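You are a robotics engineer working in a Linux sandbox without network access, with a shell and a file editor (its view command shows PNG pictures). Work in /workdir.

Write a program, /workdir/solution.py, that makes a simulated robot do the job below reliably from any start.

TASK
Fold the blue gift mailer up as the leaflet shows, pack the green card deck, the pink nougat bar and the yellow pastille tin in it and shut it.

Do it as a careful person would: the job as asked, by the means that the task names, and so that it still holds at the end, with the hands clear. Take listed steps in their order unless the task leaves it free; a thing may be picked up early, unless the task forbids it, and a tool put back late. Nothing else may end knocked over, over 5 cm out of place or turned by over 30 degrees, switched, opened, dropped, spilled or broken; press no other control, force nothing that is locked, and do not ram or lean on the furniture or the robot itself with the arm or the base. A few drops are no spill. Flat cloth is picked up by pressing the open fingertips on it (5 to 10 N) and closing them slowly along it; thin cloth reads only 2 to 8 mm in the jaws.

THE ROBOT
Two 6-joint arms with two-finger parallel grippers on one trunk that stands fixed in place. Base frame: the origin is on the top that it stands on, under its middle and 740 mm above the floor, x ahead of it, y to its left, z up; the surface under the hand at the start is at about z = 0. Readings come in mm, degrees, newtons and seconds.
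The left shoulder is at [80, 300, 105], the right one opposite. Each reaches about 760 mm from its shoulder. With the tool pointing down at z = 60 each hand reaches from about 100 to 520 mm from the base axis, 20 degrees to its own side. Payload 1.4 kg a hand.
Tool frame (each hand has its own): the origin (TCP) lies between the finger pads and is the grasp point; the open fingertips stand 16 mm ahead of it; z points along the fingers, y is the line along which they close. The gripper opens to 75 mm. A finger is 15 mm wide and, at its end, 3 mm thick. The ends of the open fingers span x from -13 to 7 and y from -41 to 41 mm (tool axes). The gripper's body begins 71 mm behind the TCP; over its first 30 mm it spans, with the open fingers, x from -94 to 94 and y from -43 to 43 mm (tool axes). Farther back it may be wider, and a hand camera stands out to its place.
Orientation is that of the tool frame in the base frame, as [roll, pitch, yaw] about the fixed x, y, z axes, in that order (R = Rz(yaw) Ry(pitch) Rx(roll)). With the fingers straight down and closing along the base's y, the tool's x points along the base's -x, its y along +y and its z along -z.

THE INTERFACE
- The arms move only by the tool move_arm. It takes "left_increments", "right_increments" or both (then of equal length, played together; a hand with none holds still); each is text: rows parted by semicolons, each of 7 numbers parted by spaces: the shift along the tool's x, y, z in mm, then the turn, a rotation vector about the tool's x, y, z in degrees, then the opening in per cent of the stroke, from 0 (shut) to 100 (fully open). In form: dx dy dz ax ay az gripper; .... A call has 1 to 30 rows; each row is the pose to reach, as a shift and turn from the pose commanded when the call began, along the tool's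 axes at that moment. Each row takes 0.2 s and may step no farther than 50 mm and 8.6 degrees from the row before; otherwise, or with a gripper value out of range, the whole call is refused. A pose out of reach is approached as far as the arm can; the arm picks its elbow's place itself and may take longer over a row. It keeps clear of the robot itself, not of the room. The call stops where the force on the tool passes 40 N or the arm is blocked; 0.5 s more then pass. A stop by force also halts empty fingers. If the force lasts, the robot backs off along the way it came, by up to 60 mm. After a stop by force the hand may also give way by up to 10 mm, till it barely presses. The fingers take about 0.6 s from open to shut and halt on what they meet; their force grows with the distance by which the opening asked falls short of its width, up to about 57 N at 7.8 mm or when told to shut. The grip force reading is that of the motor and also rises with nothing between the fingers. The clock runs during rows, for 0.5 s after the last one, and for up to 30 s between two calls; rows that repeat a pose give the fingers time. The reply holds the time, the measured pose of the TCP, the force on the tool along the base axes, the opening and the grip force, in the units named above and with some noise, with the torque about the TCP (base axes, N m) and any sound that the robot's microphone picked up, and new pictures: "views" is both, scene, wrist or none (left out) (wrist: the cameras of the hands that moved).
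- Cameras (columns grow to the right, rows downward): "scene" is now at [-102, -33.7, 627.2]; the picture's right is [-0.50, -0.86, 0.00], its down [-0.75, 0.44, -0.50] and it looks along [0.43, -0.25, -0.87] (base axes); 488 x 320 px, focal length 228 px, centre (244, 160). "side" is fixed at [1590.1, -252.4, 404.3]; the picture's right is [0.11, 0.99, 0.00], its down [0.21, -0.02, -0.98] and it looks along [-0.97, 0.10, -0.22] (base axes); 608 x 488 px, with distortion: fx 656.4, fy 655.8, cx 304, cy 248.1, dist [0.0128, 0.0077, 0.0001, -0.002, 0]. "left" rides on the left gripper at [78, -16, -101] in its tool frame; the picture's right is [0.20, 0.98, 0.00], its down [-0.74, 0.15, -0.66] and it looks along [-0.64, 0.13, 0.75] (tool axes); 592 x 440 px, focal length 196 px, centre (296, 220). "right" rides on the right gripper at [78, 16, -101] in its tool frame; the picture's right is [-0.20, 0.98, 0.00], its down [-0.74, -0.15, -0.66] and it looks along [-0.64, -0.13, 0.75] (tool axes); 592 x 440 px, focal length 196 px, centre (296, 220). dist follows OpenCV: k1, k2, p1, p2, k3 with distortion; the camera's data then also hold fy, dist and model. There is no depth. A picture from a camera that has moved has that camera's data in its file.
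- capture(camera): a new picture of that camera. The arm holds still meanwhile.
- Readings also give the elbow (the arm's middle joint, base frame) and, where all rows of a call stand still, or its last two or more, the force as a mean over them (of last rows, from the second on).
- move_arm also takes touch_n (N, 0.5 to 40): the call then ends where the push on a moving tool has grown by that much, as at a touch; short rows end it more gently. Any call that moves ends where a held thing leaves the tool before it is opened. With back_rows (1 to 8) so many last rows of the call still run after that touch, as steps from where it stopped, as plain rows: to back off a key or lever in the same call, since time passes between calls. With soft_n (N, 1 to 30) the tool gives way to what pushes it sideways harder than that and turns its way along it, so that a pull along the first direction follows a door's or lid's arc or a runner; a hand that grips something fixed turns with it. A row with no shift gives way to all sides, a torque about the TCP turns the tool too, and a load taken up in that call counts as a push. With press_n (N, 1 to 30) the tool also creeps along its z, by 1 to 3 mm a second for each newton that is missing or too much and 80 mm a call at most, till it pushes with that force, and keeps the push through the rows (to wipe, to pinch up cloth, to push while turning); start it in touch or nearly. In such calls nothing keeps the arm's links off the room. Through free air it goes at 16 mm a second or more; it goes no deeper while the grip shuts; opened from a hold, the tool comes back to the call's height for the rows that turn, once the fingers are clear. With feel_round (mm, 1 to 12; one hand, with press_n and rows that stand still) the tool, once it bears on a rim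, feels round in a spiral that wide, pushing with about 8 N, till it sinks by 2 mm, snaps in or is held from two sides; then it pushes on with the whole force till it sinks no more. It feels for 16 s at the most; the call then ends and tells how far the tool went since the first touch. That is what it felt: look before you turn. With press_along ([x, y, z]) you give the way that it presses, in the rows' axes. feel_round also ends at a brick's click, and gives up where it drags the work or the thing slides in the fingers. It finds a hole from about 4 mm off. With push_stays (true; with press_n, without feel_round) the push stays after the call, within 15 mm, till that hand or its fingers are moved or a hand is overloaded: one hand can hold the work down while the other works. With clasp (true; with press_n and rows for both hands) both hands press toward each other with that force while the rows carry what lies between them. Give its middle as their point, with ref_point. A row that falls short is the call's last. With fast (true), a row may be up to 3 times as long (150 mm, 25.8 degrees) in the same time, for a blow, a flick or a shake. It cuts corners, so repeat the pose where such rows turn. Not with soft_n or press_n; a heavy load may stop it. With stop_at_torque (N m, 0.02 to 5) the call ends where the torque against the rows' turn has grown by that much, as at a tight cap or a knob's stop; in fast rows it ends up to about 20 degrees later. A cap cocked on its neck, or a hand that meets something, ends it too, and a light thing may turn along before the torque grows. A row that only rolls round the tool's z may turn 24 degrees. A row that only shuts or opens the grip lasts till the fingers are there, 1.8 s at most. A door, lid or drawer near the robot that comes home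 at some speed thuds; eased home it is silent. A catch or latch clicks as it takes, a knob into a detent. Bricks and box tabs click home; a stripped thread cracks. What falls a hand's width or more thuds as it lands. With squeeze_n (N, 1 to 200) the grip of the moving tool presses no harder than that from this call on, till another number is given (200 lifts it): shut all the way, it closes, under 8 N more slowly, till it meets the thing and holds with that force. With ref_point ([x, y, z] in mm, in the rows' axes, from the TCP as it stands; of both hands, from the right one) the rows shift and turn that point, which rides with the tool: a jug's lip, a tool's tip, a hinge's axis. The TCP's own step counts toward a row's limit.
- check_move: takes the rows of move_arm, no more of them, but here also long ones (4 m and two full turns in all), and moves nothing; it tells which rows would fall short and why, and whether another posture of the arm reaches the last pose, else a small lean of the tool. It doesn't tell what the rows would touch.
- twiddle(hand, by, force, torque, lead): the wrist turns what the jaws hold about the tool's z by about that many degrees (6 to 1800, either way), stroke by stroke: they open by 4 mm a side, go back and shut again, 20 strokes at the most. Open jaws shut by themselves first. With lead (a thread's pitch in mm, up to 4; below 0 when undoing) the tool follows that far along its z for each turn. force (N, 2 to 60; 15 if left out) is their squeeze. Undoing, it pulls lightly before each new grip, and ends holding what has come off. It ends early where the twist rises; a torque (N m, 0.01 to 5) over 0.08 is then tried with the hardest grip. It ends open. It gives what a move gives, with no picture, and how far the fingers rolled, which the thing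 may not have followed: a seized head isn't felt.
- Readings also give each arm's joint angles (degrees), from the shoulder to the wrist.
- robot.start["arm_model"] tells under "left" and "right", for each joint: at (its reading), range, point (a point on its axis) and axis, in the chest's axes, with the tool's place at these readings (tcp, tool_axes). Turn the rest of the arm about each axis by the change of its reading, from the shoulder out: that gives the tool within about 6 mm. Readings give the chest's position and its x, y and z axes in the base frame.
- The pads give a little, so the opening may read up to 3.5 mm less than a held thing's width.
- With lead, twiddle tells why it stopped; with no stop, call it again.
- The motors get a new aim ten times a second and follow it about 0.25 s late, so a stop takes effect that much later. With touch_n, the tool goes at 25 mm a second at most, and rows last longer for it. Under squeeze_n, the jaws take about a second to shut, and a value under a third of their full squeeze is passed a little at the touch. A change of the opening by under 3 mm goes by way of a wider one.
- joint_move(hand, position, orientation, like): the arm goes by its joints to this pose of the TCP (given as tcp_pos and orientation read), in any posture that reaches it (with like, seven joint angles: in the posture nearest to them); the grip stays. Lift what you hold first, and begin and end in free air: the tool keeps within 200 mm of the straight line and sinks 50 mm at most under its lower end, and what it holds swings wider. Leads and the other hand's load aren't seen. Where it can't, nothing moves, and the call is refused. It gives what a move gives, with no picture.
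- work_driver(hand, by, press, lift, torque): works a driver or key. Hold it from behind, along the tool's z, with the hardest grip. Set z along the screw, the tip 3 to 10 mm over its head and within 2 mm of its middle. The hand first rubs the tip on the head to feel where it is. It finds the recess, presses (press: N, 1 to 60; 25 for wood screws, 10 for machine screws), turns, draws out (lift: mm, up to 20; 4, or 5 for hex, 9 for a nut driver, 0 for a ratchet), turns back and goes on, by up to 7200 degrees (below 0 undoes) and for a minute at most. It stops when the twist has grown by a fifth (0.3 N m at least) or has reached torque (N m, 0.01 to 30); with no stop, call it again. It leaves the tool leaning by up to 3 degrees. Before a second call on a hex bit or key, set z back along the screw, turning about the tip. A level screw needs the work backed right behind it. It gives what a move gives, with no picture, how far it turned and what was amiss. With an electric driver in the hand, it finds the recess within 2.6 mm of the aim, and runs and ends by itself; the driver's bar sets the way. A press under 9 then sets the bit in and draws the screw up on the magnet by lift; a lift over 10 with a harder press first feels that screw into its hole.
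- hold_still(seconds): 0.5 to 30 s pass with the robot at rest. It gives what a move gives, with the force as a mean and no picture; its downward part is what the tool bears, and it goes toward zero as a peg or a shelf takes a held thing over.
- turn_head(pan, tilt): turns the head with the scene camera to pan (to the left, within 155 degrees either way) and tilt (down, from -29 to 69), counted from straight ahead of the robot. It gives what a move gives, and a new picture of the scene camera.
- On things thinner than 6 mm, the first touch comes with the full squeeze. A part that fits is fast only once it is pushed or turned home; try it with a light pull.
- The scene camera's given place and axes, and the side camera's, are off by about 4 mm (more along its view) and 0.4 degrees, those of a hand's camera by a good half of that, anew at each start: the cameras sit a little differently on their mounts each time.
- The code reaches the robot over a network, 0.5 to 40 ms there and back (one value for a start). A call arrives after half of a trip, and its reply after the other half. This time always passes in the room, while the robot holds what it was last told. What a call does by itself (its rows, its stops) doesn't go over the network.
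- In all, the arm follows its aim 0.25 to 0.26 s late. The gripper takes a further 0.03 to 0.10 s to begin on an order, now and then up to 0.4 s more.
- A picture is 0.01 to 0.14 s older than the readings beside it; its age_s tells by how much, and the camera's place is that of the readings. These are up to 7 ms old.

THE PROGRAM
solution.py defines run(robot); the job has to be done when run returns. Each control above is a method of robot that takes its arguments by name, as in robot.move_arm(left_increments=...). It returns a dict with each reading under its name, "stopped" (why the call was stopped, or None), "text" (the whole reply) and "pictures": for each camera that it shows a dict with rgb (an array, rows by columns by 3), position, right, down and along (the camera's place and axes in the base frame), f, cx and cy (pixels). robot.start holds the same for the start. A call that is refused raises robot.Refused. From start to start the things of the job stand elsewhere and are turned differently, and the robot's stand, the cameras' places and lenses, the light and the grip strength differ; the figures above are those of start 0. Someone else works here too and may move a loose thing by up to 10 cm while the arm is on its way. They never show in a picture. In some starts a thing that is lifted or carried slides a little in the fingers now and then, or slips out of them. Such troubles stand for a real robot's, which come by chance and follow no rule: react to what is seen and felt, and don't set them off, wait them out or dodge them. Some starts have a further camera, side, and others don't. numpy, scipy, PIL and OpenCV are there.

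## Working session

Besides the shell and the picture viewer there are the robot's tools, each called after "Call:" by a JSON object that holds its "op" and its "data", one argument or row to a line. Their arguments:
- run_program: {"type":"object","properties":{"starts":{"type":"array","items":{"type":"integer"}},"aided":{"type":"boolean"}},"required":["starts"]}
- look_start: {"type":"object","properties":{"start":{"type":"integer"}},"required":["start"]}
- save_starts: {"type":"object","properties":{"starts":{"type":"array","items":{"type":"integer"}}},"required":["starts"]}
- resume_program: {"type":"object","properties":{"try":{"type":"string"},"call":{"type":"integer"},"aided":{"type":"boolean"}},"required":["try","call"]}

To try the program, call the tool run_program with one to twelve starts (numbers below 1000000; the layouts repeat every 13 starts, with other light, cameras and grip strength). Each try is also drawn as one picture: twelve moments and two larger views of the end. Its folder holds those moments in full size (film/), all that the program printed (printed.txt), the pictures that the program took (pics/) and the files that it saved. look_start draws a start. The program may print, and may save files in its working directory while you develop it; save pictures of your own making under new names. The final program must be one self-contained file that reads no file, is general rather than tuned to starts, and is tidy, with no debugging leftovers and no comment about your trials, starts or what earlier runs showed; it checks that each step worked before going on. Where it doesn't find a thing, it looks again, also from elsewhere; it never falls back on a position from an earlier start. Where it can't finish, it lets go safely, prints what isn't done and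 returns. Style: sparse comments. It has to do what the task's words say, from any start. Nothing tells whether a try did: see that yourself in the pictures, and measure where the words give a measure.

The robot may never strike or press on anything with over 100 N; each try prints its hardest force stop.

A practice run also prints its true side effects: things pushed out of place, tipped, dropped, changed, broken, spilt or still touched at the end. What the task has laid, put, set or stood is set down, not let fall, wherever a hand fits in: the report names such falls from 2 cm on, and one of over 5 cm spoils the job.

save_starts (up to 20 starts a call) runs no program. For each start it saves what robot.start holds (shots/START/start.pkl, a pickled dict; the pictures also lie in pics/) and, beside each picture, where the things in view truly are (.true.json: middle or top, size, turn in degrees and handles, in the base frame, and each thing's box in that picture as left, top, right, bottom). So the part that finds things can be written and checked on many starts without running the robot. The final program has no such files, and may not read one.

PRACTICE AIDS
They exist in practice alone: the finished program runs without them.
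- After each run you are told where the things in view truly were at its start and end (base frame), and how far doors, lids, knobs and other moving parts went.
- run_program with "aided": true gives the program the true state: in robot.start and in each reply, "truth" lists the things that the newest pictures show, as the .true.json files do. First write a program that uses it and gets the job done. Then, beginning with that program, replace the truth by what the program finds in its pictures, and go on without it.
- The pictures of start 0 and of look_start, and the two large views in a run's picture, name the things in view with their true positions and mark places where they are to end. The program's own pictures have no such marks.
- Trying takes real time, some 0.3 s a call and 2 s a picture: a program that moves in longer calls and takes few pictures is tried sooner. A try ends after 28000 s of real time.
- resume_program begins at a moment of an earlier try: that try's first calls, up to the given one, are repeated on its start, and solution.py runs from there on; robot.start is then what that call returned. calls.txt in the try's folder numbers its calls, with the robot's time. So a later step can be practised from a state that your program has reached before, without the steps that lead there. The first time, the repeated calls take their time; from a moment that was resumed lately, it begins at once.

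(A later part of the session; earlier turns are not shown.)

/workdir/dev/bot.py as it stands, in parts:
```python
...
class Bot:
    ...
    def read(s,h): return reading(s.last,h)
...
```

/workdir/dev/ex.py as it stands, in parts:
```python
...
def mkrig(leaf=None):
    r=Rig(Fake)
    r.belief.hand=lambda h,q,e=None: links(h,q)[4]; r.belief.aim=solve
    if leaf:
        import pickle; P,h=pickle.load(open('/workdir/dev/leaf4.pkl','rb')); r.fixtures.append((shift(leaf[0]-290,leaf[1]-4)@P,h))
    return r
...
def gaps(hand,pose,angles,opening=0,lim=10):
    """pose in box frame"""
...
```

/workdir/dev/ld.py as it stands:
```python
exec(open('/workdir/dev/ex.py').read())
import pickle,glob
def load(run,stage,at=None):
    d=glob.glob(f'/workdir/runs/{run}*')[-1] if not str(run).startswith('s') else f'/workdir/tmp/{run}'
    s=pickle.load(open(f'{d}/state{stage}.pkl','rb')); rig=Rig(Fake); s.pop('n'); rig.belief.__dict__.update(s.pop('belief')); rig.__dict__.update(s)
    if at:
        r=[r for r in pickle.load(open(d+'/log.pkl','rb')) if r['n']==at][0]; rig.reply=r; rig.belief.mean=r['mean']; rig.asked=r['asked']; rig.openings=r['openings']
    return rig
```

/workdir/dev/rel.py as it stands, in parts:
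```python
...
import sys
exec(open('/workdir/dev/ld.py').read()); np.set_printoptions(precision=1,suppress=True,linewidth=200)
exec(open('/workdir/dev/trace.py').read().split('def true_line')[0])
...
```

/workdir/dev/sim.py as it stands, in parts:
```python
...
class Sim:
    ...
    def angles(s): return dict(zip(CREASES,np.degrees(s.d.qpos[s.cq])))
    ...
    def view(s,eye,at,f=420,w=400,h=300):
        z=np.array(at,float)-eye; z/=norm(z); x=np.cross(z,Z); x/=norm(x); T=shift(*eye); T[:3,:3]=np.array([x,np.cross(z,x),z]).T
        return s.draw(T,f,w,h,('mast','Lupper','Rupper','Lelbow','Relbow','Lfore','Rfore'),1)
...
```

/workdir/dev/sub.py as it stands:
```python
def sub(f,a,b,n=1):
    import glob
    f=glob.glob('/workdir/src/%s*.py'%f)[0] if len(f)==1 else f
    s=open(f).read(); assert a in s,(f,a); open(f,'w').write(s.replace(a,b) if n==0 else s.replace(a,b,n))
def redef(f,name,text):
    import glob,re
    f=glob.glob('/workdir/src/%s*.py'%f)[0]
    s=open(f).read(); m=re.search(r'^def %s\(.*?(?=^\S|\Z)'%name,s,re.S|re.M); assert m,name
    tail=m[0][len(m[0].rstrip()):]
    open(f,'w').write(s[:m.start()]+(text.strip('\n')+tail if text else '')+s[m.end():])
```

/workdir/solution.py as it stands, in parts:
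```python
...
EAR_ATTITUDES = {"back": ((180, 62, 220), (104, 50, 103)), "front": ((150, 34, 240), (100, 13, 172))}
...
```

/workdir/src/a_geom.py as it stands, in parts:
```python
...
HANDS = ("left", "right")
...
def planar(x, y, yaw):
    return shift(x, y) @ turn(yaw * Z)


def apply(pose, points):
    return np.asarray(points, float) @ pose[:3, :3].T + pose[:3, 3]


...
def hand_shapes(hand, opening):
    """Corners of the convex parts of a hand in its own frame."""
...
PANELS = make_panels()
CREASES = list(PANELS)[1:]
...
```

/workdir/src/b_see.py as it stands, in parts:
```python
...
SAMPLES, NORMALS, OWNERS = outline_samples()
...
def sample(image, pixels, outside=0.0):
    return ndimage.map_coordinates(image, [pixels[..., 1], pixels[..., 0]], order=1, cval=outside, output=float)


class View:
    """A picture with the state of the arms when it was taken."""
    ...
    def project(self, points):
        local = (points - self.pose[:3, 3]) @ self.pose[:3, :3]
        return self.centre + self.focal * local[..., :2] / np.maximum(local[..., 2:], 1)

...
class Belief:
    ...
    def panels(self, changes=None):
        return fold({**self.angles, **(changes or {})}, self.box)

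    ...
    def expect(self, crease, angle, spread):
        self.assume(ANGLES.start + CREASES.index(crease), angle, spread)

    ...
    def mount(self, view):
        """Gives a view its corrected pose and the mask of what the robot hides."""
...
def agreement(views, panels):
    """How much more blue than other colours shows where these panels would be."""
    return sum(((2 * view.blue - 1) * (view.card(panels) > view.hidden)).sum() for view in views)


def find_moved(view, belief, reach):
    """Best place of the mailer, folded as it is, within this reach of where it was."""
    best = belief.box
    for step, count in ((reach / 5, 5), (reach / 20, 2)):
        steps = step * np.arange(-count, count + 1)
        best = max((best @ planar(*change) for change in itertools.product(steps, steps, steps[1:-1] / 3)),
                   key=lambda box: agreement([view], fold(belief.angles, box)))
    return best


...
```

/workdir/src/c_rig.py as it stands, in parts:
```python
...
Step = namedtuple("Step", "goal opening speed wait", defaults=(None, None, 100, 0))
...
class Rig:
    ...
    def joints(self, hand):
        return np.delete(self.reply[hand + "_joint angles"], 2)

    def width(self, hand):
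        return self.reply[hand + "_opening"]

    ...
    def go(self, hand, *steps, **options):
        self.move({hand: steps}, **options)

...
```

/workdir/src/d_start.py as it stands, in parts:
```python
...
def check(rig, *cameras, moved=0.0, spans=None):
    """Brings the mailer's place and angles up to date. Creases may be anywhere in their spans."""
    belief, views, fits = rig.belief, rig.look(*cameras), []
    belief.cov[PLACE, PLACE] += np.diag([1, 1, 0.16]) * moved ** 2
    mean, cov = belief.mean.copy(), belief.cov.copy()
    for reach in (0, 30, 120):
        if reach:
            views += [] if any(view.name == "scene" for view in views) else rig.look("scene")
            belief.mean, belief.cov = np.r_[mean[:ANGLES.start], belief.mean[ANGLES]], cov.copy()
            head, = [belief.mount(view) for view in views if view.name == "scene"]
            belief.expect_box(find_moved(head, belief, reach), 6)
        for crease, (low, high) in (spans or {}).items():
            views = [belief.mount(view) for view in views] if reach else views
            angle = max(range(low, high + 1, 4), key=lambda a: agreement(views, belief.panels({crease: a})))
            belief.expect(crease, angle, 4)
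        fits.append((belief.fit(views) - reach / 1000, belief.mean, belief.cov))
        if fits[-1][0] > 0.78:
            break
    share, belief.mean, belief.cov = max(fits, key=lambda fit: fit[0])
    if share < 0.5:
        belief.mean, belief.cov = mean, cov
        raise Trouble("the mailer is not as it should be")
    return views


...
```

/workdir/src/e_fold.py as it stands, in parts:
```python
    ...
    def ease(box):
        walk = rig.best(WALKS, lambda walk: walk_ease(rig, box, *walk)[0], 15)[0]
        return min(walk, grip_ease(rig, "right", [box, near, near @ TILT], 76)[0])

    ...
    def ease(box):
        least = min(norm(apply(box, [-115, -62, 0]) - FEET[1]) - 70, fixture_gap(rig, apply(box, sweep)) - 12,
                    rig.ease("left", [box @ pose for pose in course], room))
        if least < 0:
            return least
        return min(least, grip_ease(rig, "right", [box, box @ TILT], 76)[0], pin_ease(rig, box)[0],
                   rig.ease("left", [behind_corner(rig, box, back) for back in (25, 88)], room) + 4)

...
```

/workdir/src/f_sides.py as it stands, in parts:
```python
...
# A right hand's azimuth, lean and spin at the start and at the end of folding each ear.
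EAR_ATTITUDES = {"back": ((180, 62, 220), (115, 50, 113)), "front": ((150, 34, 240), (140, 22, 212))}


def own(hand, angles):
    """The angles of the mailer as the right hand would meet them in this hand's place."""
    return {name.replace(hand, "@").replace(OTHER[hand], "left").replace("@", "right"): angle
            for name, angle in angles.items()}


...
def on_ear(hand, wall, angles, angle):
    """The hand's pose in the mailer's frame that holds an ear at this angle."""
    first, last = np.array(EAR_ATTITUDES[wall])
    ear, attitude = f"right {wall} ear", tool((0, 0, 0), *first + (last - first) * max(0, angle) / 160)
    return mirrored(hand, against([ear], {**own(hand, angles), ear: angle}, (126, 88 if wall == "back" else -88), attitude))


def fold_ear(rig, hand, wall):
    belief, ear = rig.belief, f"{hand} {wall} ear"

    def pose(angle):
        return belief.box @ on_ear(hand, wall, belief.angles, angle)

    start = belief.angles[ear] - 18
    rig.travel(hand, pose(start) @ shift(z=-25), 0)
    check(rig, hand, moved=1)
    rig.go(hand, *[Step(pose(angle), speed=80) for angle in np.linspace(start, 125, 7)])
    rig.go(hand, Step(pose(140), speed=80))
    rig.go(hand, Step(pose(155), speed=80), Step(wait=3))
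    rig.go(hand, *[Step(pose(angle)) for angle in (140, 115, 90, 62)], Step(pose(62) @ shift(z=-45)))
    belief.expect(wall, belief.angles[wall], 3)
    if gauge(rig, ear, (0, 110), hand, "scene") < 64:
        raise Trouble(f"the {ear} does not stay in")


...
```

View /workdir/tmp/a.png

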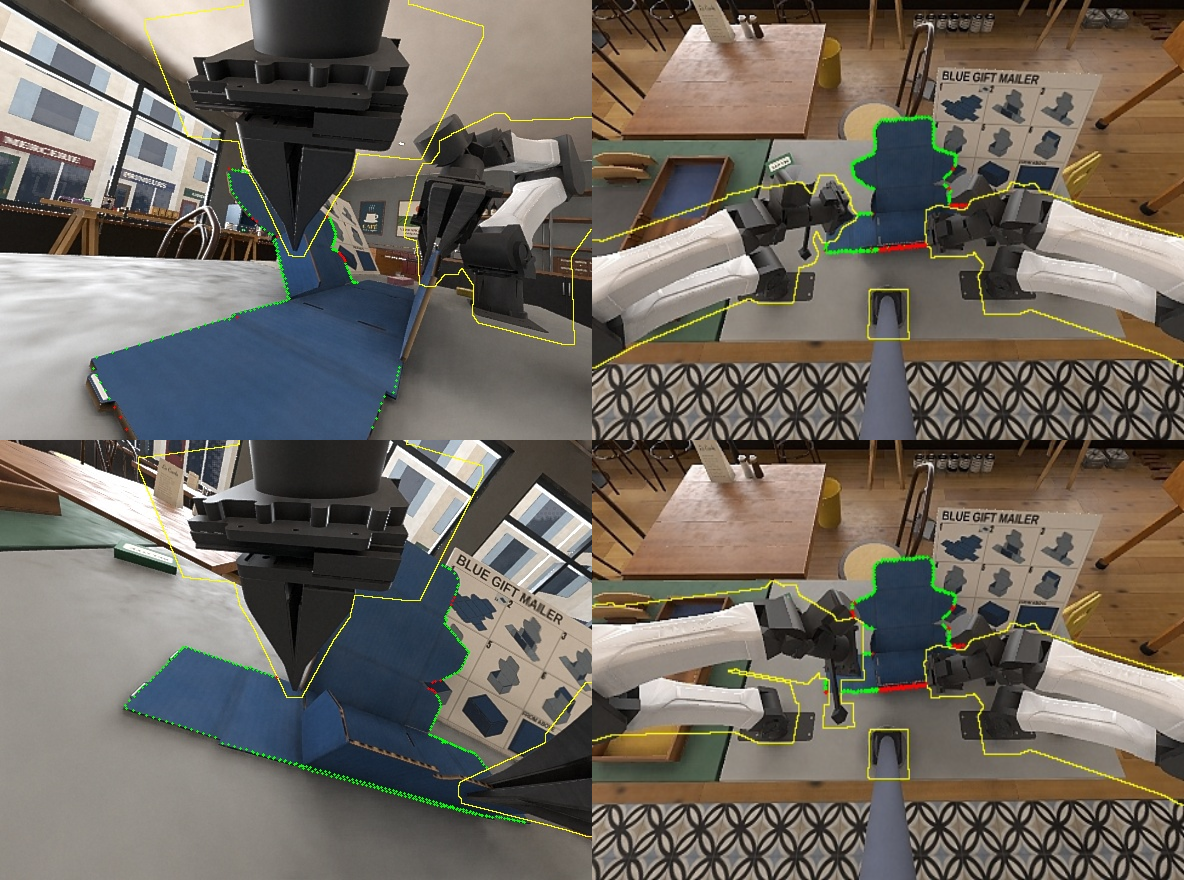

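```bash
cd /workdir && sed -n 1,235p src/b_see.py; grep -n -A26 "def view" dev/sim.py | cut -c1-260
```

```text
# ---------------------------------------------------------------- pictures

def outline_samples():
    points, normals, owners = [], [], []
    for index, (_, _, _, outline) in enumerate(PANELS.values()):
        for a, b in zip(outline, np.roll(outline, -1, 0)):
            length = norm(b - a)
            for along in np.linspace(2.5, length - 2.5, int(length / 5)):
                points.append(a + (b - a) * along / length)
                normals.append(np.cross(b - a, Z) / length)
                owners.append(index)
    return np.array(points), np.array(normals), np.array(owners)


def hangs_on(panel, crease):
    return panel is not None and (panel == crease or hangs_on(PANELS[panel][0], crease))


SAMPLES, NORMALS, OWNERS = outline_samples()
CARRIES = np.array([[hangs_on(panel, crease) for crease in CREASES] for panel in PANELS])


def twist(values):
    return shift(*values[:3]) @ turn(values[3:6])


def sample(image, pixels, outside=0.0):
    return ndimage.map_coordinates(image, [pixels[..., 1], pixels[..., 0]], order=1, cval=outside, output=float)


class View:
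    """A picture with the state of the arms when it was taken."""

    def __init__(self, name, picture, joints, openings):
        self.name, self.joints, self.openings = name, joints, openings
        self.rgb = np.asarray(picture["rgb"], np.float32)
        self.focal, self.centre = picture["f"], np.array([picture["cx"], picture["cy"]]) - 0.5
        self.given = shift(*picture["position"])
        axes = np.column_stack([picture["right"], picture["down"], picture["along"]])
        self.given[:3, :3] = Rotation.from_matrix(axes).as_matrix()
        self.pose = self.given
        self.hidden = self.colour = self.tint = self.blue = None

    def balance(self, grey):
        self.colour = cv2.GaussianBlur(self.rgb, (0, 0), 0.7) * (grey.mean() / grey).astype(np.float32)
        red, _, blue = cv2.split(self.colour)
        self.tint = blue - red
        self.blue = np.clip((self.tint / (blue + red + 20) - 0.13) / 0.12, 0, 1)

    def colours_at(self, points, image):
        """Colours of these points, and which of them are in sight."""
        pixels = self.project(points)
        return np.stack([sample(plane, pixels) for plane in cv2.split(image)], -1), sample(self.hidden, pixels, 1) == 0

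    def project(self, points):
        local = (points - self.pose[:3, 3]) @ self.pose[:3, :3]
        return self.centre + self.focal * local[..., :2] / np.maximum(local[..., 2:], 1)

    def cover(self, shapes):
        """Mask of the pixels that these convex shapes take up."""
        mask = np.zeros(self.rgb.shape[:2], np.uint8)
        for corners in shapes:
            depth = (corners - self.pose[:3, 3]) @ self.pose[:3, 2] - 15
            if depth.min() < 0:
                i, j = np.nonzero(np.outer(depth > 0, depth < 0))
                cuts = corners[i] + (corners[j] - corners[i]) * (depth[i] / (depth[i] - depth[j]))[:, None]
                corners = np.vstack([corners[depth > 0], cuts])
            if len(corners):
                hull = cv2.convexHull(np.round(16 * self.project(corners)).astype(np.int32))
                cv2.fillConvexPoly(mask, hull, 1, shift=4)
        return mask

    def card(self, poses):
        return self.cover([apply(poses[name], PANELS[name][3]) for name in PANELS])

    def edge_on(self, poses):
        """Mask round the panels that show their cut edge rather than a face."""
        shapes = []
        for name, (_, _, _, outline) in PANELS.items():
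            sight = apply(inv(poses[name]), self.pose[:3, 3]) - outline.mean(0)
            if abs(sight[2]) < 0.14 * norm(sight) and "top" not in name:
                shapes.append(apply(poses[name], np.vstack([outline - 4 * Z, outline + 4 * Z])))
        return self.cover(shapes)


ARM_SPREAD = np.r_[1, 1.2, 1.2, 2, 2, 2, [0.4] * 6, [0.4] * 3, 10, 6, 6, 0.4, 0.4, 0.1,
                   2, 2, 2, 1, 1, 1, 2, 2, 2, 0.2, 0.2, 0.2]
HEAD_SPREAD = np.r_[3, 3, 6, 0.4, 0.4, 0.4]
VIEW_SPREAD = np.r_[0.7, 0.7, 0.7, 0.15, 0.15, 0.15]
PART = {"left": slice(0, 33), "right": slice(33, 66), "scene": slice(66, 72)}
PLACE, ANGLES = slice(72, 75), slice(75, 91)


class Belief:
    """Kalman estimate of the errors of arms and cameras, the mailer's place and its crease angles."""

    def __init__(self):
        spread = np.r_[ARM_SPREAD, ARM_SPREAD, HEAD_SPREAD, 10, 10, 3, [0.1] * len(CREASES)]
        self.mean, self.cov = np.zeros(len(spread)), np.diag(spread ** 2)
        self.greys = {name: [] for name in PART}

    @property
    def box(self):
        return planar(*self.mean[PLACE])

    @property
    def angles(self):
        return dict(zip(CREASES, self.mean[ANGLES]))

    def panels(self, changes=None):
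        return fold({**self.angles, **(changes or {})}, self.box)

    def assume(self, index, value, spread):
        self.mean[index] = value
        self.cov[index], self.cov[:, index] = 0, 0
        self.cov[index, index] = spread ** 2

    def expect(self, crease, angle, spread):
        self.assume(ANGLES.start + CREASES.index(crease), angle, spread)

    def expect_box(self, pose, spread):
        for i, value in enumerate((*pose[:2, 3], heading(pose[:, 0]))):
            self.assume(PLACE.start + i, value, spread if i < 2 else spread / 2.5)

    def hand(self, hand, q, errors=None):
        """Where a hand truly is when its joints read q."""
        e = self.mean[PART[hand]] if errors is None else errors
        fore = sin(q[1] + q[2] - 14)
        load = np.r_[0, e[12:15] * [sin(q[1]) + 0.6 * fore, fore, sin(q[1:4].sum())], 0, 0]
        tip = links(hand, q + e[:6] + e[6:12] * np.radians(q - [50, 0, 120, 40, 90, 0]) + load)[4]
        return shift(*e[15:18]) @ turn(e[18:21], shoulder(hand)) @ tip @ twist(e[21:27])

    def aim(self, hand, pose):
        """The joint angles to ask for so that the hand truly gets to a pose, and their margin."""
        asked = pose
        for _ in range(3):
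            q, _ = solve(hand, asked)
            asked = links(hand, q)[4] @ inv(self.hand(hand, q)) @ pose
        return solve(hand, asked)

    def camera(self, view, errors):
        if view.name == "scene":
            return view.given @ twist(errors)
        q = view.joints[view.name]
        return self.hand(view.name, q, errors) @ inv(links(view.name, q)[4]) @ view.given @ twist(errors[27:])

    def camera_slopes(self, view):
        errors = self.mean[PART[view.name]]
        back = inv(self.camera(view, errors))
        moves = [back @ self.camera(view, errors + step) for step in 0.01 * np.eye(len(errors))]
        return np.array([[*m[:3, 3], *np.degrees([m[2, 1], m[0, 2], m[1, 0]])] for m in moves]).T / 0.01

    def mount(self, view):
        """Gives a view its corrected pose and the mask of what the robot hides."""
        view.pose = self.camera(view, self.mean[PART[view.name]])
        shapes = []
        for hand in HANDS:
            q = view.joints[hand]
            tip = self.hand(hand, q)
            parts = hand_shapes(hand, view.openings[hand])
            shapes += [apply(tip, part) for part in (parts[:-2] if hand == view.name else parts)]
            shapes += [part + self.mean[PART[hand]][15:18] for part in arm_shapes(hand, q)]
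        shapes.append(cuboid((-50, 45), (-45, 45), (0, 15)))
        margin = 3 if view.name == "scene" else 11
        view.hidden = cv2.dilate(view.cover(shapes), np.ones((margin, margin), np.uint8))
        colours, seen = view.colours_at(GRID[40:120:2, 70:230:2], view.rgb)
        seen &= (colours.min(-1) > 70) & (colours.max(-1) < np.minimum(1.3 * colours.min(-1), 253))
        if seen.sum() > 100:
            self.greys[view.name].append(np.median(colours[seen] / colours[seen].mean(1, keepdims=True), 0))
        view.balance(np.median(self.greys[view.name] or [np.ones(3)], 0))
        return view

    def contour(self, view):
        """Pixels on the mailer's silhouette, their normals, and their slopes by camera and mailer."""
        poses = self.panels()
        stack = np.array(list(poses.values()))[OWNERS]
        up, points = stack[:, :3, 2], np.einsum("nij,nj->ni", stack[:, :3, :3], SAMPLES) + stack[:, :3, 3]
        facing = np.sign(((view.pose[:3, 3] - points) * up).sum(1))[:, None]
        points = points + PIVOT * facing * up
        pixels = view.project(points)
        along = view.project(points + np.cross(up, np.einsum("nij,nj->ni", stack[:, :3, :3], NORMALS))) - pixels
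        weight = np.clip(norm(along, axis=1), 0, 1)
        normals = facing * along[:, ::-1] * [-1, 1] / (norm(along, axis=1)[:, None] + 1e-9)
        local, card = apply(inv(view.pose), points), view.card(poses)
        gap = (1.5 + 2 * view.focal / np.maximum(local[:, 2:], 30)) * normals
        blind = view.hidden | view.edge_on(poses)
        keep = ((local[:, 2] > 30) & (sample(blind, pixels, 1) == 0) & (sample(card, pixels - gap) > 0.5)
                & (sample(card, pixels + gap, 1) < 0.5) & (sample(card, pixels + 2 * gap, 1) < 0.5))
        points, local, normals = points[keep], local[keep], normals[keep]
        slope = view.focal / local[:, 2:] * np.c_[normals, -(normals * local[:, :2]).sum(1) / local[:, 2]]
        by_camera = -np.c_[slope, np.radians(np.cross(local, slope))]
        slope = slope @ view.pose[:3, :3].T
        hinges = [(self.box[:3, 3], Z)]
        hinges += [(apply(poses[c], PANELS[c][1]), poses[c][:3, :3] @ PANELS[c][2]) for c in CREASES]
        by_turns = np.radians([np.cross(points - point, slope) @ axis for point, axis in hinges]).T
        by_turns[:, 1:] *= CARRIES[OWNERS[keep]]
        return pixels[keep], normals, weight[keep], by_camera, np.c_[slope[:, :2], by_turns]

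    @staticmethod
    def edge_offsets(view, pixels, normals, reach):
        """How far along each normal the blue ends in the picture, and where that was found."""
        offsets = np.arange(-np.ceil(reach.max()) - 5, np.ceil(reach.max()) + 5.1, 0.5)
        lines = pixels[:, None] + normals[:, None] * offsets[:, None]
        blue = ndimage.uniform_filter1d(sample(view.blue, lines), 5, axis=1)
        blind = ndimage.maximum_filter1d(sample(view.hidden, lines, 1), 9, axis=1) > 0
        drop = (np.roll(blue, 4, 1) - np.roll(blue, -4, 1)) * ~blind * (abs(offsets) <= reach[:, None])
        rows, best = np.arange(len(pixels)), (drop - 0.25 * abs(offsets) / reach[:, None]).argmax(1)
        fall = -np.gradient(sample(view.tint, lines), axis=1) * (abs(offsets - offsets[best, None]) <= 2.5)
        fall = np.maximum(fall - 0.5 * fall.max(1, keepdims=True), 0)
        found = (drop[rows, best] > 0.6) & (fall.sum(1) > 0)
        return (fall * offsets).sum(1) / (fall.sum(1) + 1e-9), found

    def fit(self, views):
        """Takes in the mailer's edges in these views. Returns the share of them that matched."""
        size = len(self.mean)
        prior = np.diag(np.r_[np.zeros(size), np.tile(VIEW_SPREAD, len(views)) ** 2])
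        prior[:size, :size] = self.cov
        start = np.r_[self.mean, np.zeros(6 * len(views))]
        state, stiffness = start.copy(), inv(prior)
        chains = [self.camera_slopes(view) for view in views]
        for scale in (2.5, 2.5, 1.7, 1.1, 0.7, 0.4, 0.2, 0.1, 0):
            matrix, pull, matched, total = stiffness.copy(), stiffness @ (start - state), 0, 1e-9
            for k, (view, chain) in enumerate(zip(views, chains)):
                own = slice(size + 6 * k, size + 6 * k + 6)
                view.pose = self.camera(view, self.mean[PART[view.name]]) @ twist(state[own])
                pixels, normals, weight, by_camera, by_mailer = self.contour(view)
                if not len(pixels):
                    continue
                slopes = np.zeros((len(pixels), len(state)))
                slopes[:, PART[view.name]], slopes[:, own] = by_camera @ chain, by_camera
                slopes[:, PLACE.start:size] = by_mailer
                reach = 2.5 + scale * np.minimum(np.sqrt((slopes @ prior * slopes).sum(1)), 16)
                miss, found = self.edge_offsets(view, pixels, normals, reach)
190:    def view(s,eye,at,f=420,w=400,h=300):
191-        z=np.array(at,float)-eye; z/=norm(z); x=np.cross(z,Z); x/=norm(x); T=shift(*eye); T[:3,:3]=np.array([x,np.cross(z,x),z]).T
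192-        return s.draw(T,f,w,h,('mast','Lupper','Rupper','Lelbow','Relbow','Lfore','Rfore'),1)
193-if __name__=='__main__':
194-    o=[]
195-    for k in(3,12):
196-        s=Sim(k); t=time.time(); s.run(5); print(time.time()-t); t=time.time(); s.picture('left'); print(time.time()-t,s.truth()[-4:],s.hits)
197-        st=pickle.load(open(f'/workdir/shots/{k}/start.pkl','rb')); print(st['pictures']['scene']['position'],s.start['pictures']['scene']['position'])
198-        o.append(np.hstack([s.start['pictures']['scene']['rgb'],st['pictures']['scene']['rgb'],cv2.resize(s.start['pictures']['right']['rgb'],(430,320))]))
199-    cv2.imwrite('/workdir/tmp/a.png',np.vstack(o)[...,::-1])
```

```bash
cd /workdir && grep -n -A24 "def draw" dev/sim.py | cut -c1-300; cat > tmp/q.py <<'E'
exec(open('/workdir/dev/ld.py').read())
L={r['n']:r for r in pickle.load(open('runs/038_start3/log.pkl','rb'))}
print(PANELS['left front ear'][3])
def cut_edges(view):
    return cv2.GaussianBlur(cv2.morphologyEx(view.blue, cv2.MORPH_BLACKHAT, np.ones((9, 9))) * (1 - view.hidden), (0, 0), 1 if view.name=='scene' else 2.5)
for n,ear in ((154,'left back ear'),(155,'left back ear'),(157,'left back ear'),(162,'left front ear'),(162,'left back ear'),(163,'left front ear'),(157,'left front ear')):
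    rig=load('035',4); r=L[n]; rig.reply=r; rig.belief.mean=L[163 if n>160 else 156]['mean']
    for name,p in r['pictures'].items():
        v=rig.belief.mount(View(name,p,{h:rig.joints(h) for h in HANDS},{h:rig.width(h) for h in HANDS})); E=cut_edges(v)
        rim=SAMPLES[OWNERS==list(PANELS).index(ear)]
        print(n,name,ear,[int(100*sample(E,v.project(apply(rig.belief.panels({ear:a})[ear],rim))).mean()) for a in range(0,111,10)],[int(agreement([v],rig.belief.panels({ear:a}))-agreement([v],rig.belief.panels({ear:80}))) for a in range(0,111,10)])
E
python tmp/q.py
```

```text
117:    def draw(s,T,f,w,h,skip='',k=2):
118-        f,w,h=f*k,w*k,h*k; im=np.full((h,w,3),(130,95,60),np.uint8); zb=np.zeros((h,w),np.float32); V=inv(T); light=V[:3,:3]@np.array([.3,.4,.87])
119-        U=((np.arange(w)-w/2+.5)/f).astype(np.float32); Vv=((np.arange(h)-h/2+.5)/f).astype(np.float32)
120-        for body,F,col,edge,name in s.G:
121-            if name in skip: continue
122-            M=V@s.body(body); R,t=M[:3,:3],M[:3,3]
123-            for P,n0 in F:
124-                n=R@n0; dd=n@(R@P[0]+t)
125-                if dd>-1e-3: continue
126-                P=P@R.T+t; z=P[:,2]-8
127-                if z.max()<0: continue
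128-                if z.min()<0:
129-                    o=[]
130-                    for i in range(len(P)):
131-                        if z[i-1]*z[i]<0: o.append(P[i-1]+(P[i]-P[i-1])*z[i-1]/(z[i-1]-z[i]))
132-                        if z[i]>=0: o.append(P[i])
133-                    P=np.array(o)
134-                u=P[:,:2]/P[:,2:]*f+[w/2-.5,h/2-.5]; x0,y0=np.maximum(np.ceil(u.min(0)),0).astype(int); x1,y1=np.minimum(u.max(0)+1,[w,h]).astype(int)
135-                if x1<=x0 or y1<=y0: continue
136-                a=u; b=np.roll(u,-1,0); ys=np.arange(y0,y1)[:,None]; tt=(ys-a[:,1])/(b[:,1]-a[:,1]+1e-9); xs=a[:,0]+tt*(b[:,0]-a[:,0]); ok=(tt>=0)&(tt<=1); xx=np.arange(x0,x1)
137-                mk=(xx>=np.where(ok,xs,1e9).min(1)[:,None])&(xx<=np.where(ok,xs,-1e9).max(1)[:,None])
138-                q=(n/dd).astype(np.float32); iz=q[0]*U[x0:x1]+(q[1]*Vv[y0:y1]+q[2])[:,None]; Zs=zb[y0:y1,x0:x1]; mk&=iz>Zs; Zs[mk]=iz[mk]
139-                im[y0:y1,x0:x1][mk]=np.array(edge if edge and abs(n0[2])<.5 else col)*(.72+.3*n@light)
140-        return cv2.resize(im,None,fx=1/k,fy=1/k,interpolation=cv2.INTER_AREA)
141-    def picture(s,c):
[[ -90.   -57.     1.5]
 [-135.   -56.5    1.5]
 [-140.   -61.     1.5]
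 [-140.  -108.     1.5]
 [-117.  -124.     1.5]
 [ -90.  -124.5    1.5]]
154 left left back ear [1, 1, 1, 3, 4, 2, 1, 5, 6, 1, 1, 1] [-1991, -1501, -939, -311, 4, 2, 1, 1, 0, 0, 0, 0]
155 scene left back ear [7, 7, 7, 7, 8, 8, 9, 10, 13, 17, 18, 10] [-181, -174, -156, -139, -112, -92, -62, -34, 0, -7, -7, -7]
157 left left back ear [0, 0, 0, 0, 0, 0, 0, 0, 0, 0, 0, 2] [0, 0, 0, 0, 0, 0, 0, 0, 0, 0, 0, 0]
162 left left front ear [0, 0, 0, 1, 2, 1, 1, 5, 9, 11, 6, 5] [0, 0, 0, 0, 0, 0, 0, 0, 0, 0, 0, 0]
162 left left back ear [0, 0, 0, 0, 0, 0, 0, 0, 0, 0, 0, 0] [-44, -40, -22, -4, 0, 0, 0, 0, 0, 0, 0, 0]
163 scene left front ear [8, 8, 8, 9, 9, 10, 11, 14, 23, 29, 25, 21] [0, 0, 0, 0, 0, 0, 0, 0, 0, 0, 0, 0]
157 left left front ear [4, 4, 3, 3, 2, 2, 2, 2, 2, 3, 4, 4] [0, 0, 0, 0, 0, 0, 0, 0, 0, 0, 0, 0]
```

```bash
cd /workdir && python - <<'E'
exec(open('dev/sub.py').read())
sub('b','self.hidden = self.colour = self.tint = self.blue = None','self.hidden = self.colour = self.tint = self.blue = self.cuts = None')
sub('b','''        self.blue = np.clip((self.tint / (blue + red + 20) - 0.13) / 0.12, 0, 1)
''','''        self.blue = np.clip((self.tint / (blue + red + 20) - 0.13) / 0.12, 0, 1)
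        lines = cv2.morphologyEx(self.blue, cv2.MORPH_BLACKHAT, np.ones((9, 9)))
        self.cuts = cv2.GaussianBlur(lines * (1 - self.hidden), (0, 0), 2.5)
''')
sub('b','def find_moved','''def likeness(views, panels, name):
    """The agreement, and how well a panel's bare cut edge shows against other card to the hands' cameras."""
    rim = apply(panels[name], SAMPLES[OWNERS == list(PANELS).index(name)])
    cuts = [sample(view.cuts, view.project(rim)).mean() for view in views if view.name in HANDS]
    return agreement(views, panels) + 1500 * sum(cuts)


def find_moved''')
sub('d','agreement(views, belief.panels({crease: a})))','likeness(views, belief.panels({crease: a}), crease))')
sub('f','''    rig.go(hand, *[Step(pose(angle), speed=80) for angle in np.linspace(start, 125, 7)])
    rig.go(hand, Step(pose(140), speed=80))
    rig.go(hand, Step(pose(155), speed=80), Step(wait=3))
''','''    rig.go(hand, *[Step(pose(angle), speed=80) for angle in np.linspace(start, EAR_BENDS[wall], 9)], Step(wait=3))
''')
sub('f','''

def own(''','''EAR_BENDS = {"back": 168, "front": 158}


def own(''')
sub('f','(140, 22, 212))}\nEAR','(140, 22, 212))}\nEAR')
sub('f','belief.expect(wall, belief.angles[wall], 3)','belief.expect(wall, belief.angles[wall], 5)')
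sub('f','hand, "scene") < 64','hand, "scene") < 62')
E
sed -n 4,12p src/f_sides.py; ./rs 3 4 7 moves=1; ./so 3 4 100 170 | grep -v '^ *m .* 0$'
```

```text
EAR_PLACE = (205, 56, -102)
SIDE_PLACE = (220, 35, -88)
# A right hand's azimuth, lean and spin at the start and at the end of folding each ear.
EAR_ATTITUDES = {"back": ((180, 62, 220), (115, 50, 113)), "front": ((150, 34, 240), (140, 22, 212))}
EAR_BENDS = {"back": 168, "front": 158}


def own(hand, angles):
failed
== 4 fold the left ears in
> fold_ears left call 116 t205
 m 117 t208 l d[1 0 0] F[1 1 1] o0.0 | 209 26 2 -81 0 F73 B70
 > work_place left (205,56,-102) .. call 117 t208
 < work_place [222. -55. 0. -83.]
 > bring right [222. -55. 0. -83.] call 117 t208
 fit 119 r 1.00 box [209.7 25.1 -81.2] t0 r[-1.9 -2.3 -0.2] F 73/73 B 72/70 L -2/-0 rw -2/0
 fit 123 sr 0.98 box [222.2 -54.8 -82.8] t0 r[-2.7 -0.3 -0.3] F 73/72 B 72/70
 hits {'Rfin-front': 10}
 > fold_ear left back call 123 t217
 fit 125 l 1.00 box [221.9 -54.6 -82.7] t0 l[1. 1. 1.2] r[-2.1 0.1 -0.2] F 73/72 B 71/70
 m 126 t227 l d[4 5 4] F[-1 3 3] o0.0 | 231 -60 2 -86 0 L19 lbe138 lw73
 m 127 t231 l d[3 4 4] F[-1 3 3] o0.0 | 232 -61 2 -86 0 B68 lbe141
 m 128 t235 l d[0 0 0] F[0 0 -1] o0.0 | 223 -54 2 -83 0 B72 lbe81 lw69
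 fit 130 ls 0.65 box [221.1 -55.7 -82.8] t0 l[0.7 0.4 1.8] r[-2.8 1.1 -0.2] F 73/72 B 72/72 L -1/20 lbe 88/81 lw -0/69
 fit 130 ls 0.83 box [215.9 -55.7 -83.5] t0 l[0.7 1. 1.9] r[-1.9 4. -0.2] F 73/72 B 84/72 L -1/20 lbe 32/81 lw -0/69
 hits {'Rfin-front': 14, 'Lfin-left back ear': 9, 'Lheel-left wing': 9}
FAILED ['run:66', '<lambda>:9', 'fold_ears:59', 'fold_ear:50'] Trouble('the left back ear does not stay in')
end t235.1 {} box [215.9 -55.7 -83.5] t0 l[0.7 1. 1.9] r[-1.9 4. -0.2] F 73/72 B 84/72 L -1/20 lbe 32/81 lw -0/69
items ([423.8, 389.2, 8.0], -0.4, 0) ([229.0, -412.0, 8.0], 85.0, 0) ([37.3, -471.1, 8.0], -0.4, 0)
```

```bash
cd /workdir && cat > tmp/q.py <<'E'
exec(open('/workdir/dev/ld.py').read())
rig=mkrig()
box=planar(215,54,-97); A={'front':76,'back':72}
print(PANELS['right wing'][3][:,:2].tolist())
w='back'
for e in [(180,62,220),(180,62,235),(180,70,235),(185,72,250),(180,66,250)]:
    EAR_ATTITUDES[w]=(e,EAR_ATTITUDES[w][1]); print(w,e)
    for a in(-18,0,20,40,70,110):
        P=on_ear('right',w,A,a); print('  ',a,int(rig.ease('right',[box@P])),'z%d'%apply(P,np.vstack(hand_shapes('right',0)))[:,2].min(),gaps('right',P,{**A,f'right {w} ear':a},lim=14))
E
python tmp/q.py
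```

```text
[[82.0, 129.0], [95.0, 131.0], [108.0, 136.0], [120.0, 144.5], [133.0, 156.0], [146.5, 172.0], [146.5, 202.5], [82.0, 225.0]]
back (180, 62, 220)
   -18 58 z7 {'fin-rbe': -2, 'palm-rw': 4, 'cam-ri': 10}
   0 51 z12 {'fin-rbe': -1, 'fin-rw': 10, 'heel-rw': 10, 'palm-rw': 9}
   20 35 z11 {'fin-rbe': -2, 'fin-rw': 11, 'heel-rw': 4, 'cam-ri': 14}
   40 27 z12 {'fin-rbe': -1, 'cam-ri': 9}
   70 28 z17 {'fin-rbe': -2, 'cam-ri': 11}
   110 50 z26 {'palm-rfe': 14, 'fin-rbe': 0}
back (180, 62, 235)
   -18 60 z21 {'fin-rbe': -1, 'palm-rw': 12, 'cam-ri': 13}
   0 53 z27 {'fin-rbe': -1, 'palm-rw': 11}
   20 36 z21 {'fin-rbe': -1, 'fin-rw': 10, 'heel-rw': 4, 'cam-ri': 14}
   40 27 z17 {'fin-rbe': -1, 'heel-rw': 9, 'cam-ri': 10}
   70 28 z20 {'fin-rbe': -1, 'cam-ri': 12}
   110 49 z25 {'palm-rfe': 13, 'fin-rbe': 0}
back (180, 70, 235)
   -18 49 z6 {'fin-rbe': -1, 'cam-ri': 2}
   0 42 z11 {'fin-rbe': 0, 'cam-ri': 8}
   20 24 z4 {'fin-rbe': -2, 'cam-ri': 3}
   40 15 z2 {'fin-rbe': 0, 'cam-ri': 0}
   70 19 z8 {'fin-rbe': 0, 'cam-ri': 4}
   110 45 z18 {'palm-rfe': 11, 'fin-rbe': 0}
back (185, 72, 250)
   -18 40 z10 {'fin-rbe': -1, 'cam-ri': 14}
   0 40 z15 {'fin-rbe': -1}
   20 29 z15 {'fin-rbe': -1, 'cam-ri': 8}
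   40 17 z7 {'fin-rbe': 0, 'cam-ri': 3}
   70 17 z7 {'fin-rbe': 0, 'cam-ri': 3}
   110 42 z16 {'palm-rfe': 12, 'fin-rbe': 0, 'cam-ri': 13}
back (180, 66, 250)
   -18 56 z18 {'fin-rbe': 0}
   0 49 z24 {'fin-rbe': -1}
   20 31 z26 {'fin-rbe': -1, 'fin-rw': 13, 'heel-rw': 14}
   40 21 z17 {'fin-rbe': 0, 'cam-ri': 11}
   70 24 z15 {'fin-rbe': 0, 'cam-ri': 8}
   110 47 z21 {'palm-rfe': 12, 'fin-rbe': 0}
```

```bash
cd /workdir && sed -i 's/((180, 62, 220)/((180, 66, 250)/; s/(126, 88 if wall == "back" else -88)/(126, 86 if wall == "back" else -88)/' src/f_sides.py; grep -n "frictionloss\|qpos_spring\|click\|range" dev/sim.py | cut -c1-420
```

```text
36:        W+=geom('world',np.array([p+[14*cos(a),14*sin(a),4] for p in(20*X,np.array([-175,0,580])) for a in range(0,360,45)]),(95,103,125),'room','mast')
43:                fing+=f'<body name="{h}f{j}" gravcomp="1"><joint name="{h}f{j}" type="slide" axis="0 {d} 0" range="-.001 .0385" damping="60" armature="1"/>'+geom(f'{h}f{j}',H[2*j][:12],dark,k,k+'fin',.02,mu)+geom(f'{h}f{j}',H[2*j][8:],dark,k,k+'fin',.02,mu)+geom(f'{h}f{j}',H[2*j+1],dark,k,k+'heel',.02,mu)+'</body>'
48:                W+=f'<body name="{h}{i}" gravcomp="1" pos="{fmt(np.array(p)/1000)}" euler="{fmt(r.normal(0,.002,3)*err)}"><joint name="{h}{i}" axis="{fmt(a)}" armature=".03" frictionloss="{[.5,.5,.5,.08,.04,.04][i]}"/>'+(ge or '<inertial pos="0 0 0" mass=".1" diaginertia="1e-4 1e-4 1e-4"/>')
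50:            W+='</body>'*6; act+=f'<position joint="{h}f0" kp="29000" forcerange="-114 114"/>'
57:                if PANELS[c][0]==n: x+=f'<body name="{c}"><joint name="{c}" pos="{fmt(PANELS[c][1]/1000)}" axis="{fmt(PANELS[c][2])}" range="-1.6 2.46" damping=".004" armature="4e-5"/>'+panel(c)+'</body>'
65:        s.d=d=mujoco.MjData(m); s.names=[m.geom(i).name.split('#')[0] for i in range(m.ngeom)]
66:        s.qi={h:[m.joint(f'{h}{i}').qposadr[0] for i in range(6)] for h in HANDS}; s.cj=[m.joint(c).id for c in CREASES]; s.cq=m.jnt_qposadr[s.cj]; s.cd=m.jnt_dofadr[s.cj]
85:        m.jnt_stiffness[s.cj]=k*s.wid; m.qpos_spring[s.cq]=s.rest; m.dof_frictionloss[s.cd]=.002*s.wid
88:            if not s.lock[h] and abs(abs(p[0])-86.4)<2.5 and p[2]<6.5: s.lock[h]=True; s.sound.append('a click')
90:                for c in('outer','top','inner'): i=CREASES.index(f'{h} {c}'); m.jnt_stiffness[s.cj[i]]=3; m.qpos_spring[s.cq[i]]=np.pi/2
107:        for i in range(n):
119:        U=((np.arange(w)-w/2+.5)/f).astype(np.float32); Vv=((np.arange(h)-h/2+.5)/f).astype(np.float32)
130:                    for i in range(len(P)):
136:                a=u; b=np.roll(u,-1,0); ys=np.arange(y0,y1)[:,None]; tt=(ys-a[:,1])/(b[:,1]-a[:,1]+1e-9); xs=a[:,0]+tt*(b[:,0]-a[:,0]); ok=(tt>=0)&(tt<=1); xx=np.arange(x0,x1)
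166:            if squeeze_n: s.m.actuator_forcerange[7*HANDS.index(h)+6]=[-2*min(57,squeeze_n),114]
167:        for i in range(n):
```

```bash
cd /workdir && sed -n 78,92p dev/sim.py | cut -c1-300; python - <<'E'
exec(open('dev/sub.py').read())
sub('dev/sim.py','        m.jnt_stiffness[s.cj]=k*s.wid;',"        for c,j in zip(CREASES,s.cj):\n            if 'ear' in c: m.jnt_range[j,1]=2.95\n        m.jnt_stiffness[s.cj]=k*s.wid;")
E
./rs 3 4 7 moves=1; ./so 3 4 100 170 | grep -v '^ *m .* 0$'
```

```text
        b=s.d.body(n); T=shift(*b.xpos*1000); T[:3,:3]=b.xmat.reshape(3,3); return T
    def angles(s): return dict(zip(CREASES,np.degrees(s.d.qpos[s.cq])))
    def tick(s):
        m,d=s.m,s.d; th=d.qpos[s.cq]; s.peak=np.maximum(s.peak,abs(th)); y=.1
        k=np.where(s.peak<y,.5,np.maximum(s.soft,.5*y/np.maximum(y,y+(s.peak-y)*.6)))
        lo=np.sign(th)*np.maximum(abs(th)-y,0)*.49; s.rest=np.where(th>0,np.maximum(s.rest,lo-(s.rest<0)*.5),np.minimum(s.rest,lo+(s.rest>0)*.5))
        s.rest+=np.where((s.peak>y)&(s.keep*th>s.rest),s.keep*th-s.rest,0)*.02/1.5
        m.jnt_stiffness[s.cj]=k*s.wid; m.qpos_spring[s.cq]=s.rest; m.dof_frictionloss[s.cd]=.002*s.wid
        for h in HANDS:
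            b=d.body(h+' inner'); Ti=s.body(h+' inner'); B=s.body('base'); p=apply(inv(B)@Ti,[SIGN[h]*243.5,0,1.5])
            if not s.lock[h] and abs(abs(p[0])-86.4)<2.5 and p[2]<6.5: s.lock[h]=True; s.sound.append('a click')
            if s.lock[h]:
                for c in('outer','top','inner'): i=CREASES.index(f'{h} {c}'); m.jnt_stiffness[s.cj[i]]=3; m.qpos_spring[s.cq[i]]=np.pi/2
        for i,h in enumerate(HANDS):
            s.qf[h]+=(s.q[h]-s.qf[h])*.2; s.gf[h]+=np.clip(s.g[h]-s.gf[h],-2.5,2.5)
failed
== 4 fold the left ears in
> fold_ears left call 116 t205
 m 117 t208 l d[1 0 0] F[1 1 1] o0.0 | 209 26 2 -81 0 F73 B70
 > work_place left (205,56,-102) .. call 117 t208
 < work_place [222. -55. 0. -83.]
 > bring right [222. -55. 0. -83.] call 117 t208
 fit 119 r 1.00 box [209.7 25.1 -81.2] t0 r[-1.9 -2.3 -0.2] F 73/73 B 72/70 L -2/-0 rw -2/0
 fit 123 sr 0.98 box [222.2 -54.8 -82.8] t0 r[-2.7 -0.3 -0.3] F 73/72 B 72/70
 hits {'Rfin-front': 10}
 > fold_ear left back call 123 t217
 fit 125 l 0.99 box [222.1 -55.1 -82.7] t0 l[0.2 1. 0.6] r[-2.9 -0.4 -0.2] F 73/72 B 71/70
 m 126 t227 l d[2 4 0] F[-1 3 0] o0.0 | 226 -56 2 -84 0 B77 lbe116
 m 127 t232 l d[2 2 2] F[-1 1 1] o0.0 | 228 -57 2 -84 0 B61 lbe150
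 m 128 t237 l d[0 0 -1] F[0 0 -1] o0.0 | 223 -54 2 -83 0 B70 lbe86
 fit 130 ls 0.94 box [221.5 -55.6 -82.8] t0 l[0.3 0.6 1.3] r[-2.7 1. -0.2] F 73/72 B 71/70 lbe 88/86
 hits {'Rfin-front': 12, 'Lfin-left back ear': 4}
 > fold_ear left front call 130 t237
 fit 132 l 0.91 box [221. -55.4 -82.8] t0 l[-0.5 0.8 -0. ] r[-2.5 1.3 -0.2] F 73/72 B 70/70 lbe 88/86
 m 133 t246 l d[4 3 0] F[1 2 0] o0.0 | 224 -55 2 -83 0 lfe154
 m 135 t249 l d[0 0 -1] F[-1 0 -1] o0.0 | 223 -54 2 -83 0 lfe88
 fit 137 ls 0.93 box [221. -54.9 -82.9] t0 l[-0.5 1.3 0.3] r[-2.3 1. -0.3] F 71/72 B 70/70 lfe 88/88 lbe 88/86
 hits {'Rfin-front': 10, 'Lfin-left front ear': 5}
== done 4 call 138 t251 cpu8
== 5 fold the right ears in
> fold_ears right call 138 t251
 > work_place right (205,56,-102) .. call 139 t255
 < work_place [203. 28. 0. -101.]
 > bring left [203. 28. 0. -101.] call 139 t255
 fit 141 l 0.97 box [221. -55.1 -82.8] t0 l[1.4 -0.1 1.1] F 71/73 B 70/70 lfe 88/88 lbe 88/86
 m 142 t261 l d[-1 -2 2] F[-1 0 2] o2.7 | 222 -56 2 -83 0 F71
 m 143 t263 l d[-2 -3 2] F[-3 0 4] o2.7 | 203 25 3 -102 1
 fit 145 sl 0.98 box [201.9 25.8 -101.5] t1 l[3.2 -0.7 0.4] F 71/71 B 70/70 lfe 88/88 lbe 89/85
 hits {'Lfin-front': 15}
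 > fold_ear right back call 145 t263
 fit 147 r 1.00 box [202.8 25.9 -101.3] t0 l[1.5 0.6 0.8] r[-1.2 2.4 -0.8] F 71/71 B 70/70 lfe 88/88 lbe 88/85
 m 148 t272 r d[1 -2 1] F[-1 -3 1] o0.0 | 210 30 2 -100 0 B77 rbe114
 m 149 t278 r d[1 -2 2] F[-2 -1 2] o0.0 | 213 31 2 -100 0 B65 rbe145
 m 150 t283 r d[0 0 0] F[1 2 0] o0.0 | 206 27 2 -102 0 B70 rbe83
 fit 152 rs 0.98 box [205.1 26.2 -101.2] t0 l[1.2 -0.9 0.8] r[-1.1 1.7 0.5] F 71/71 B 70/70 lfe 87/88 lbe 87/85 rbe 81/83
 hits {'Lfin-front': 13, 'Rfin-right back ear': 4}
 > fold_ear right front call 152 t283
 fit 154 r 0.98 box [205.1 26.7 -101.4] t0 l[1.7 -1.1 0.7] r[0.2 2.7 -0.6] F 71/71 B 71/70 lfe 88/88 lbe 86/85 rbe 81/83
 m 155 t293 r d[3 -3 -1] F[2 -1 0] o0.0 | 205 28 2 -102 0 rfe150
 m 157 t296 r d[0 0 -1] F[0 -1 0] o0.0 | 206 27 2 -101 0 rfe86
 fit 159 rs 0.98 box [204.5 27.1 -101.2] t0 l[2.1 -0.5 0.8] r[-0.2 2.6 -0.6] F 71/71 B 71/70 lfe 88/88 lbe 86/85 rfe 88/86 rbe 81/83
 hits {'Lfin-front': 16, 'Rfin-right front ear': 8}
 hits {'Lfin-front': 3}
== done 5 call 160 t297 cpu12
== 6 raise the right wall
> raise_side right call 160 t297
 > work_place right (220,35,-88) ([261. 30. 8. -134.],[96. -15. 133. -90.],[66. -10. 67. -90.]) call 160 t297
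 < work_place [219. 29. 0. -83.]
 > bring left [219. 29. 0. -83.] ([219. 30. 15. -83.]) ([52. -54. 51. 0.]) call 161 t300
 fit 163 l 0.95 box [204.8 26.6 -101.2] t0 l[1.2 -1. 0.8] F 71/71 B 71/70 lfe 89/88 lbe 86/85 rfe 87/86 rbe 82/83
 fit 167 sl 0.99 box [218.6 27.9 -83.4] t0 l[2.7 -0.3 1.4] F 71/71 B 71/70 lfe 89/88 lbe 86/85 rfe 87/85 rbe 82/82
 hits {'Lfin-front': 14}
 m 169 t308 l d[0 -1 1] F[-2 -1 3] o2.7 | 222 30 16 -84 9 lo9
 m 170 t314 l d[2 0 2] F[1 2 7] o2.7 r d[0 -1 0] F[0 -2 0] o0.0 | 224 30 2 -83 0 lo3 ro69 rt31 ri13
 fit 173 slr 0.95 box [221.5 29.6 -83.3] t0 l[2.4 -0.1 0.8] r[-0.2 3.3 -0.4] F 71/70 B 70/70 lfe 89/88 lbe 86/85 lo 0/3 rfe 90/85 rbe 90/82 ro 75/69 rt 8/31 ri 8/13
 hits {'Lfin-front': 14, 'Rfin-right inner': 7}
 m 174 t316 l d[0 -1 1] F[1 2 3] o2.7 | 222 28 2 -84 0 F89 rfe88 ro65 rt36 ri16
 hits {'Lfin-front': 10, 'Rfin-right inner': 2}
== done 6 call 174 t316 cpu4
== 7 roll the right wall
> roll_side right call 174 t316
 m 175 t316 r d[0 0 0] F[-2 0 2] o1.1 | 221 29 2 -84 0 ro63 rt40 ri17
 m 177 t318 r d[0 0 1] F[-1 -1 -1] o33.1 | 222 29 2 -84 0 ro54 rt52 ri25
 m 178 t319 r d[1 0 1] F[-2 0 2] o46.4 | 222 29 2 -84 0 ro47 rt57 ri38
 m 179 t320 r d[0 0 1] F[-2 0 0] o56.7 | 222 29 2 -84 0 rfe87 ro41 rt60 ri52
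 m 180 t321 r d[0 9 11] F[-3 0 15] o63.0 | 222 30 2 -83 0 rbe104 ro45 rt65 ri54
 m 181 t321 r d[-2 23 27] F[-5 -4 39] o64.9 | 222 34 2 -82 0 B73 rfe124 rbe122 ro54 rt52 ri67
 !! 182 stopp stopped in row 1 (right hand): force
 m 182 t322 r d[-2 23 42] F[-2 -3 5] o64.8 | 222 34 2 -82 0 B70 rfe99 rbe115 rt57 ri61
FAILED ['run:66', '<lambda>:12', 'roll_side:107', 'go:168', 'move:161'] Trouble('a move ended early: stopped in row 1 (right hand): force')
end t322.0 {'Lfin-front': 21, 'Rfin-right inner': 47} box [221.5 29.6 -83.3] t0 l[-1.5 -1.3 1.1] r[-4.4 2.4 -0.7] F 89/90 B 70/70 lfe 89/87 lbe 86/84 lo 0/3 rfe 90/99 rbe
items ([423.8, 389.2, 8.0], -0.4, 0) ([229.0, -412.0, 8.0], 85.0, 0) ([37.3, -471.1, 8.0], -0.4, 0)
```

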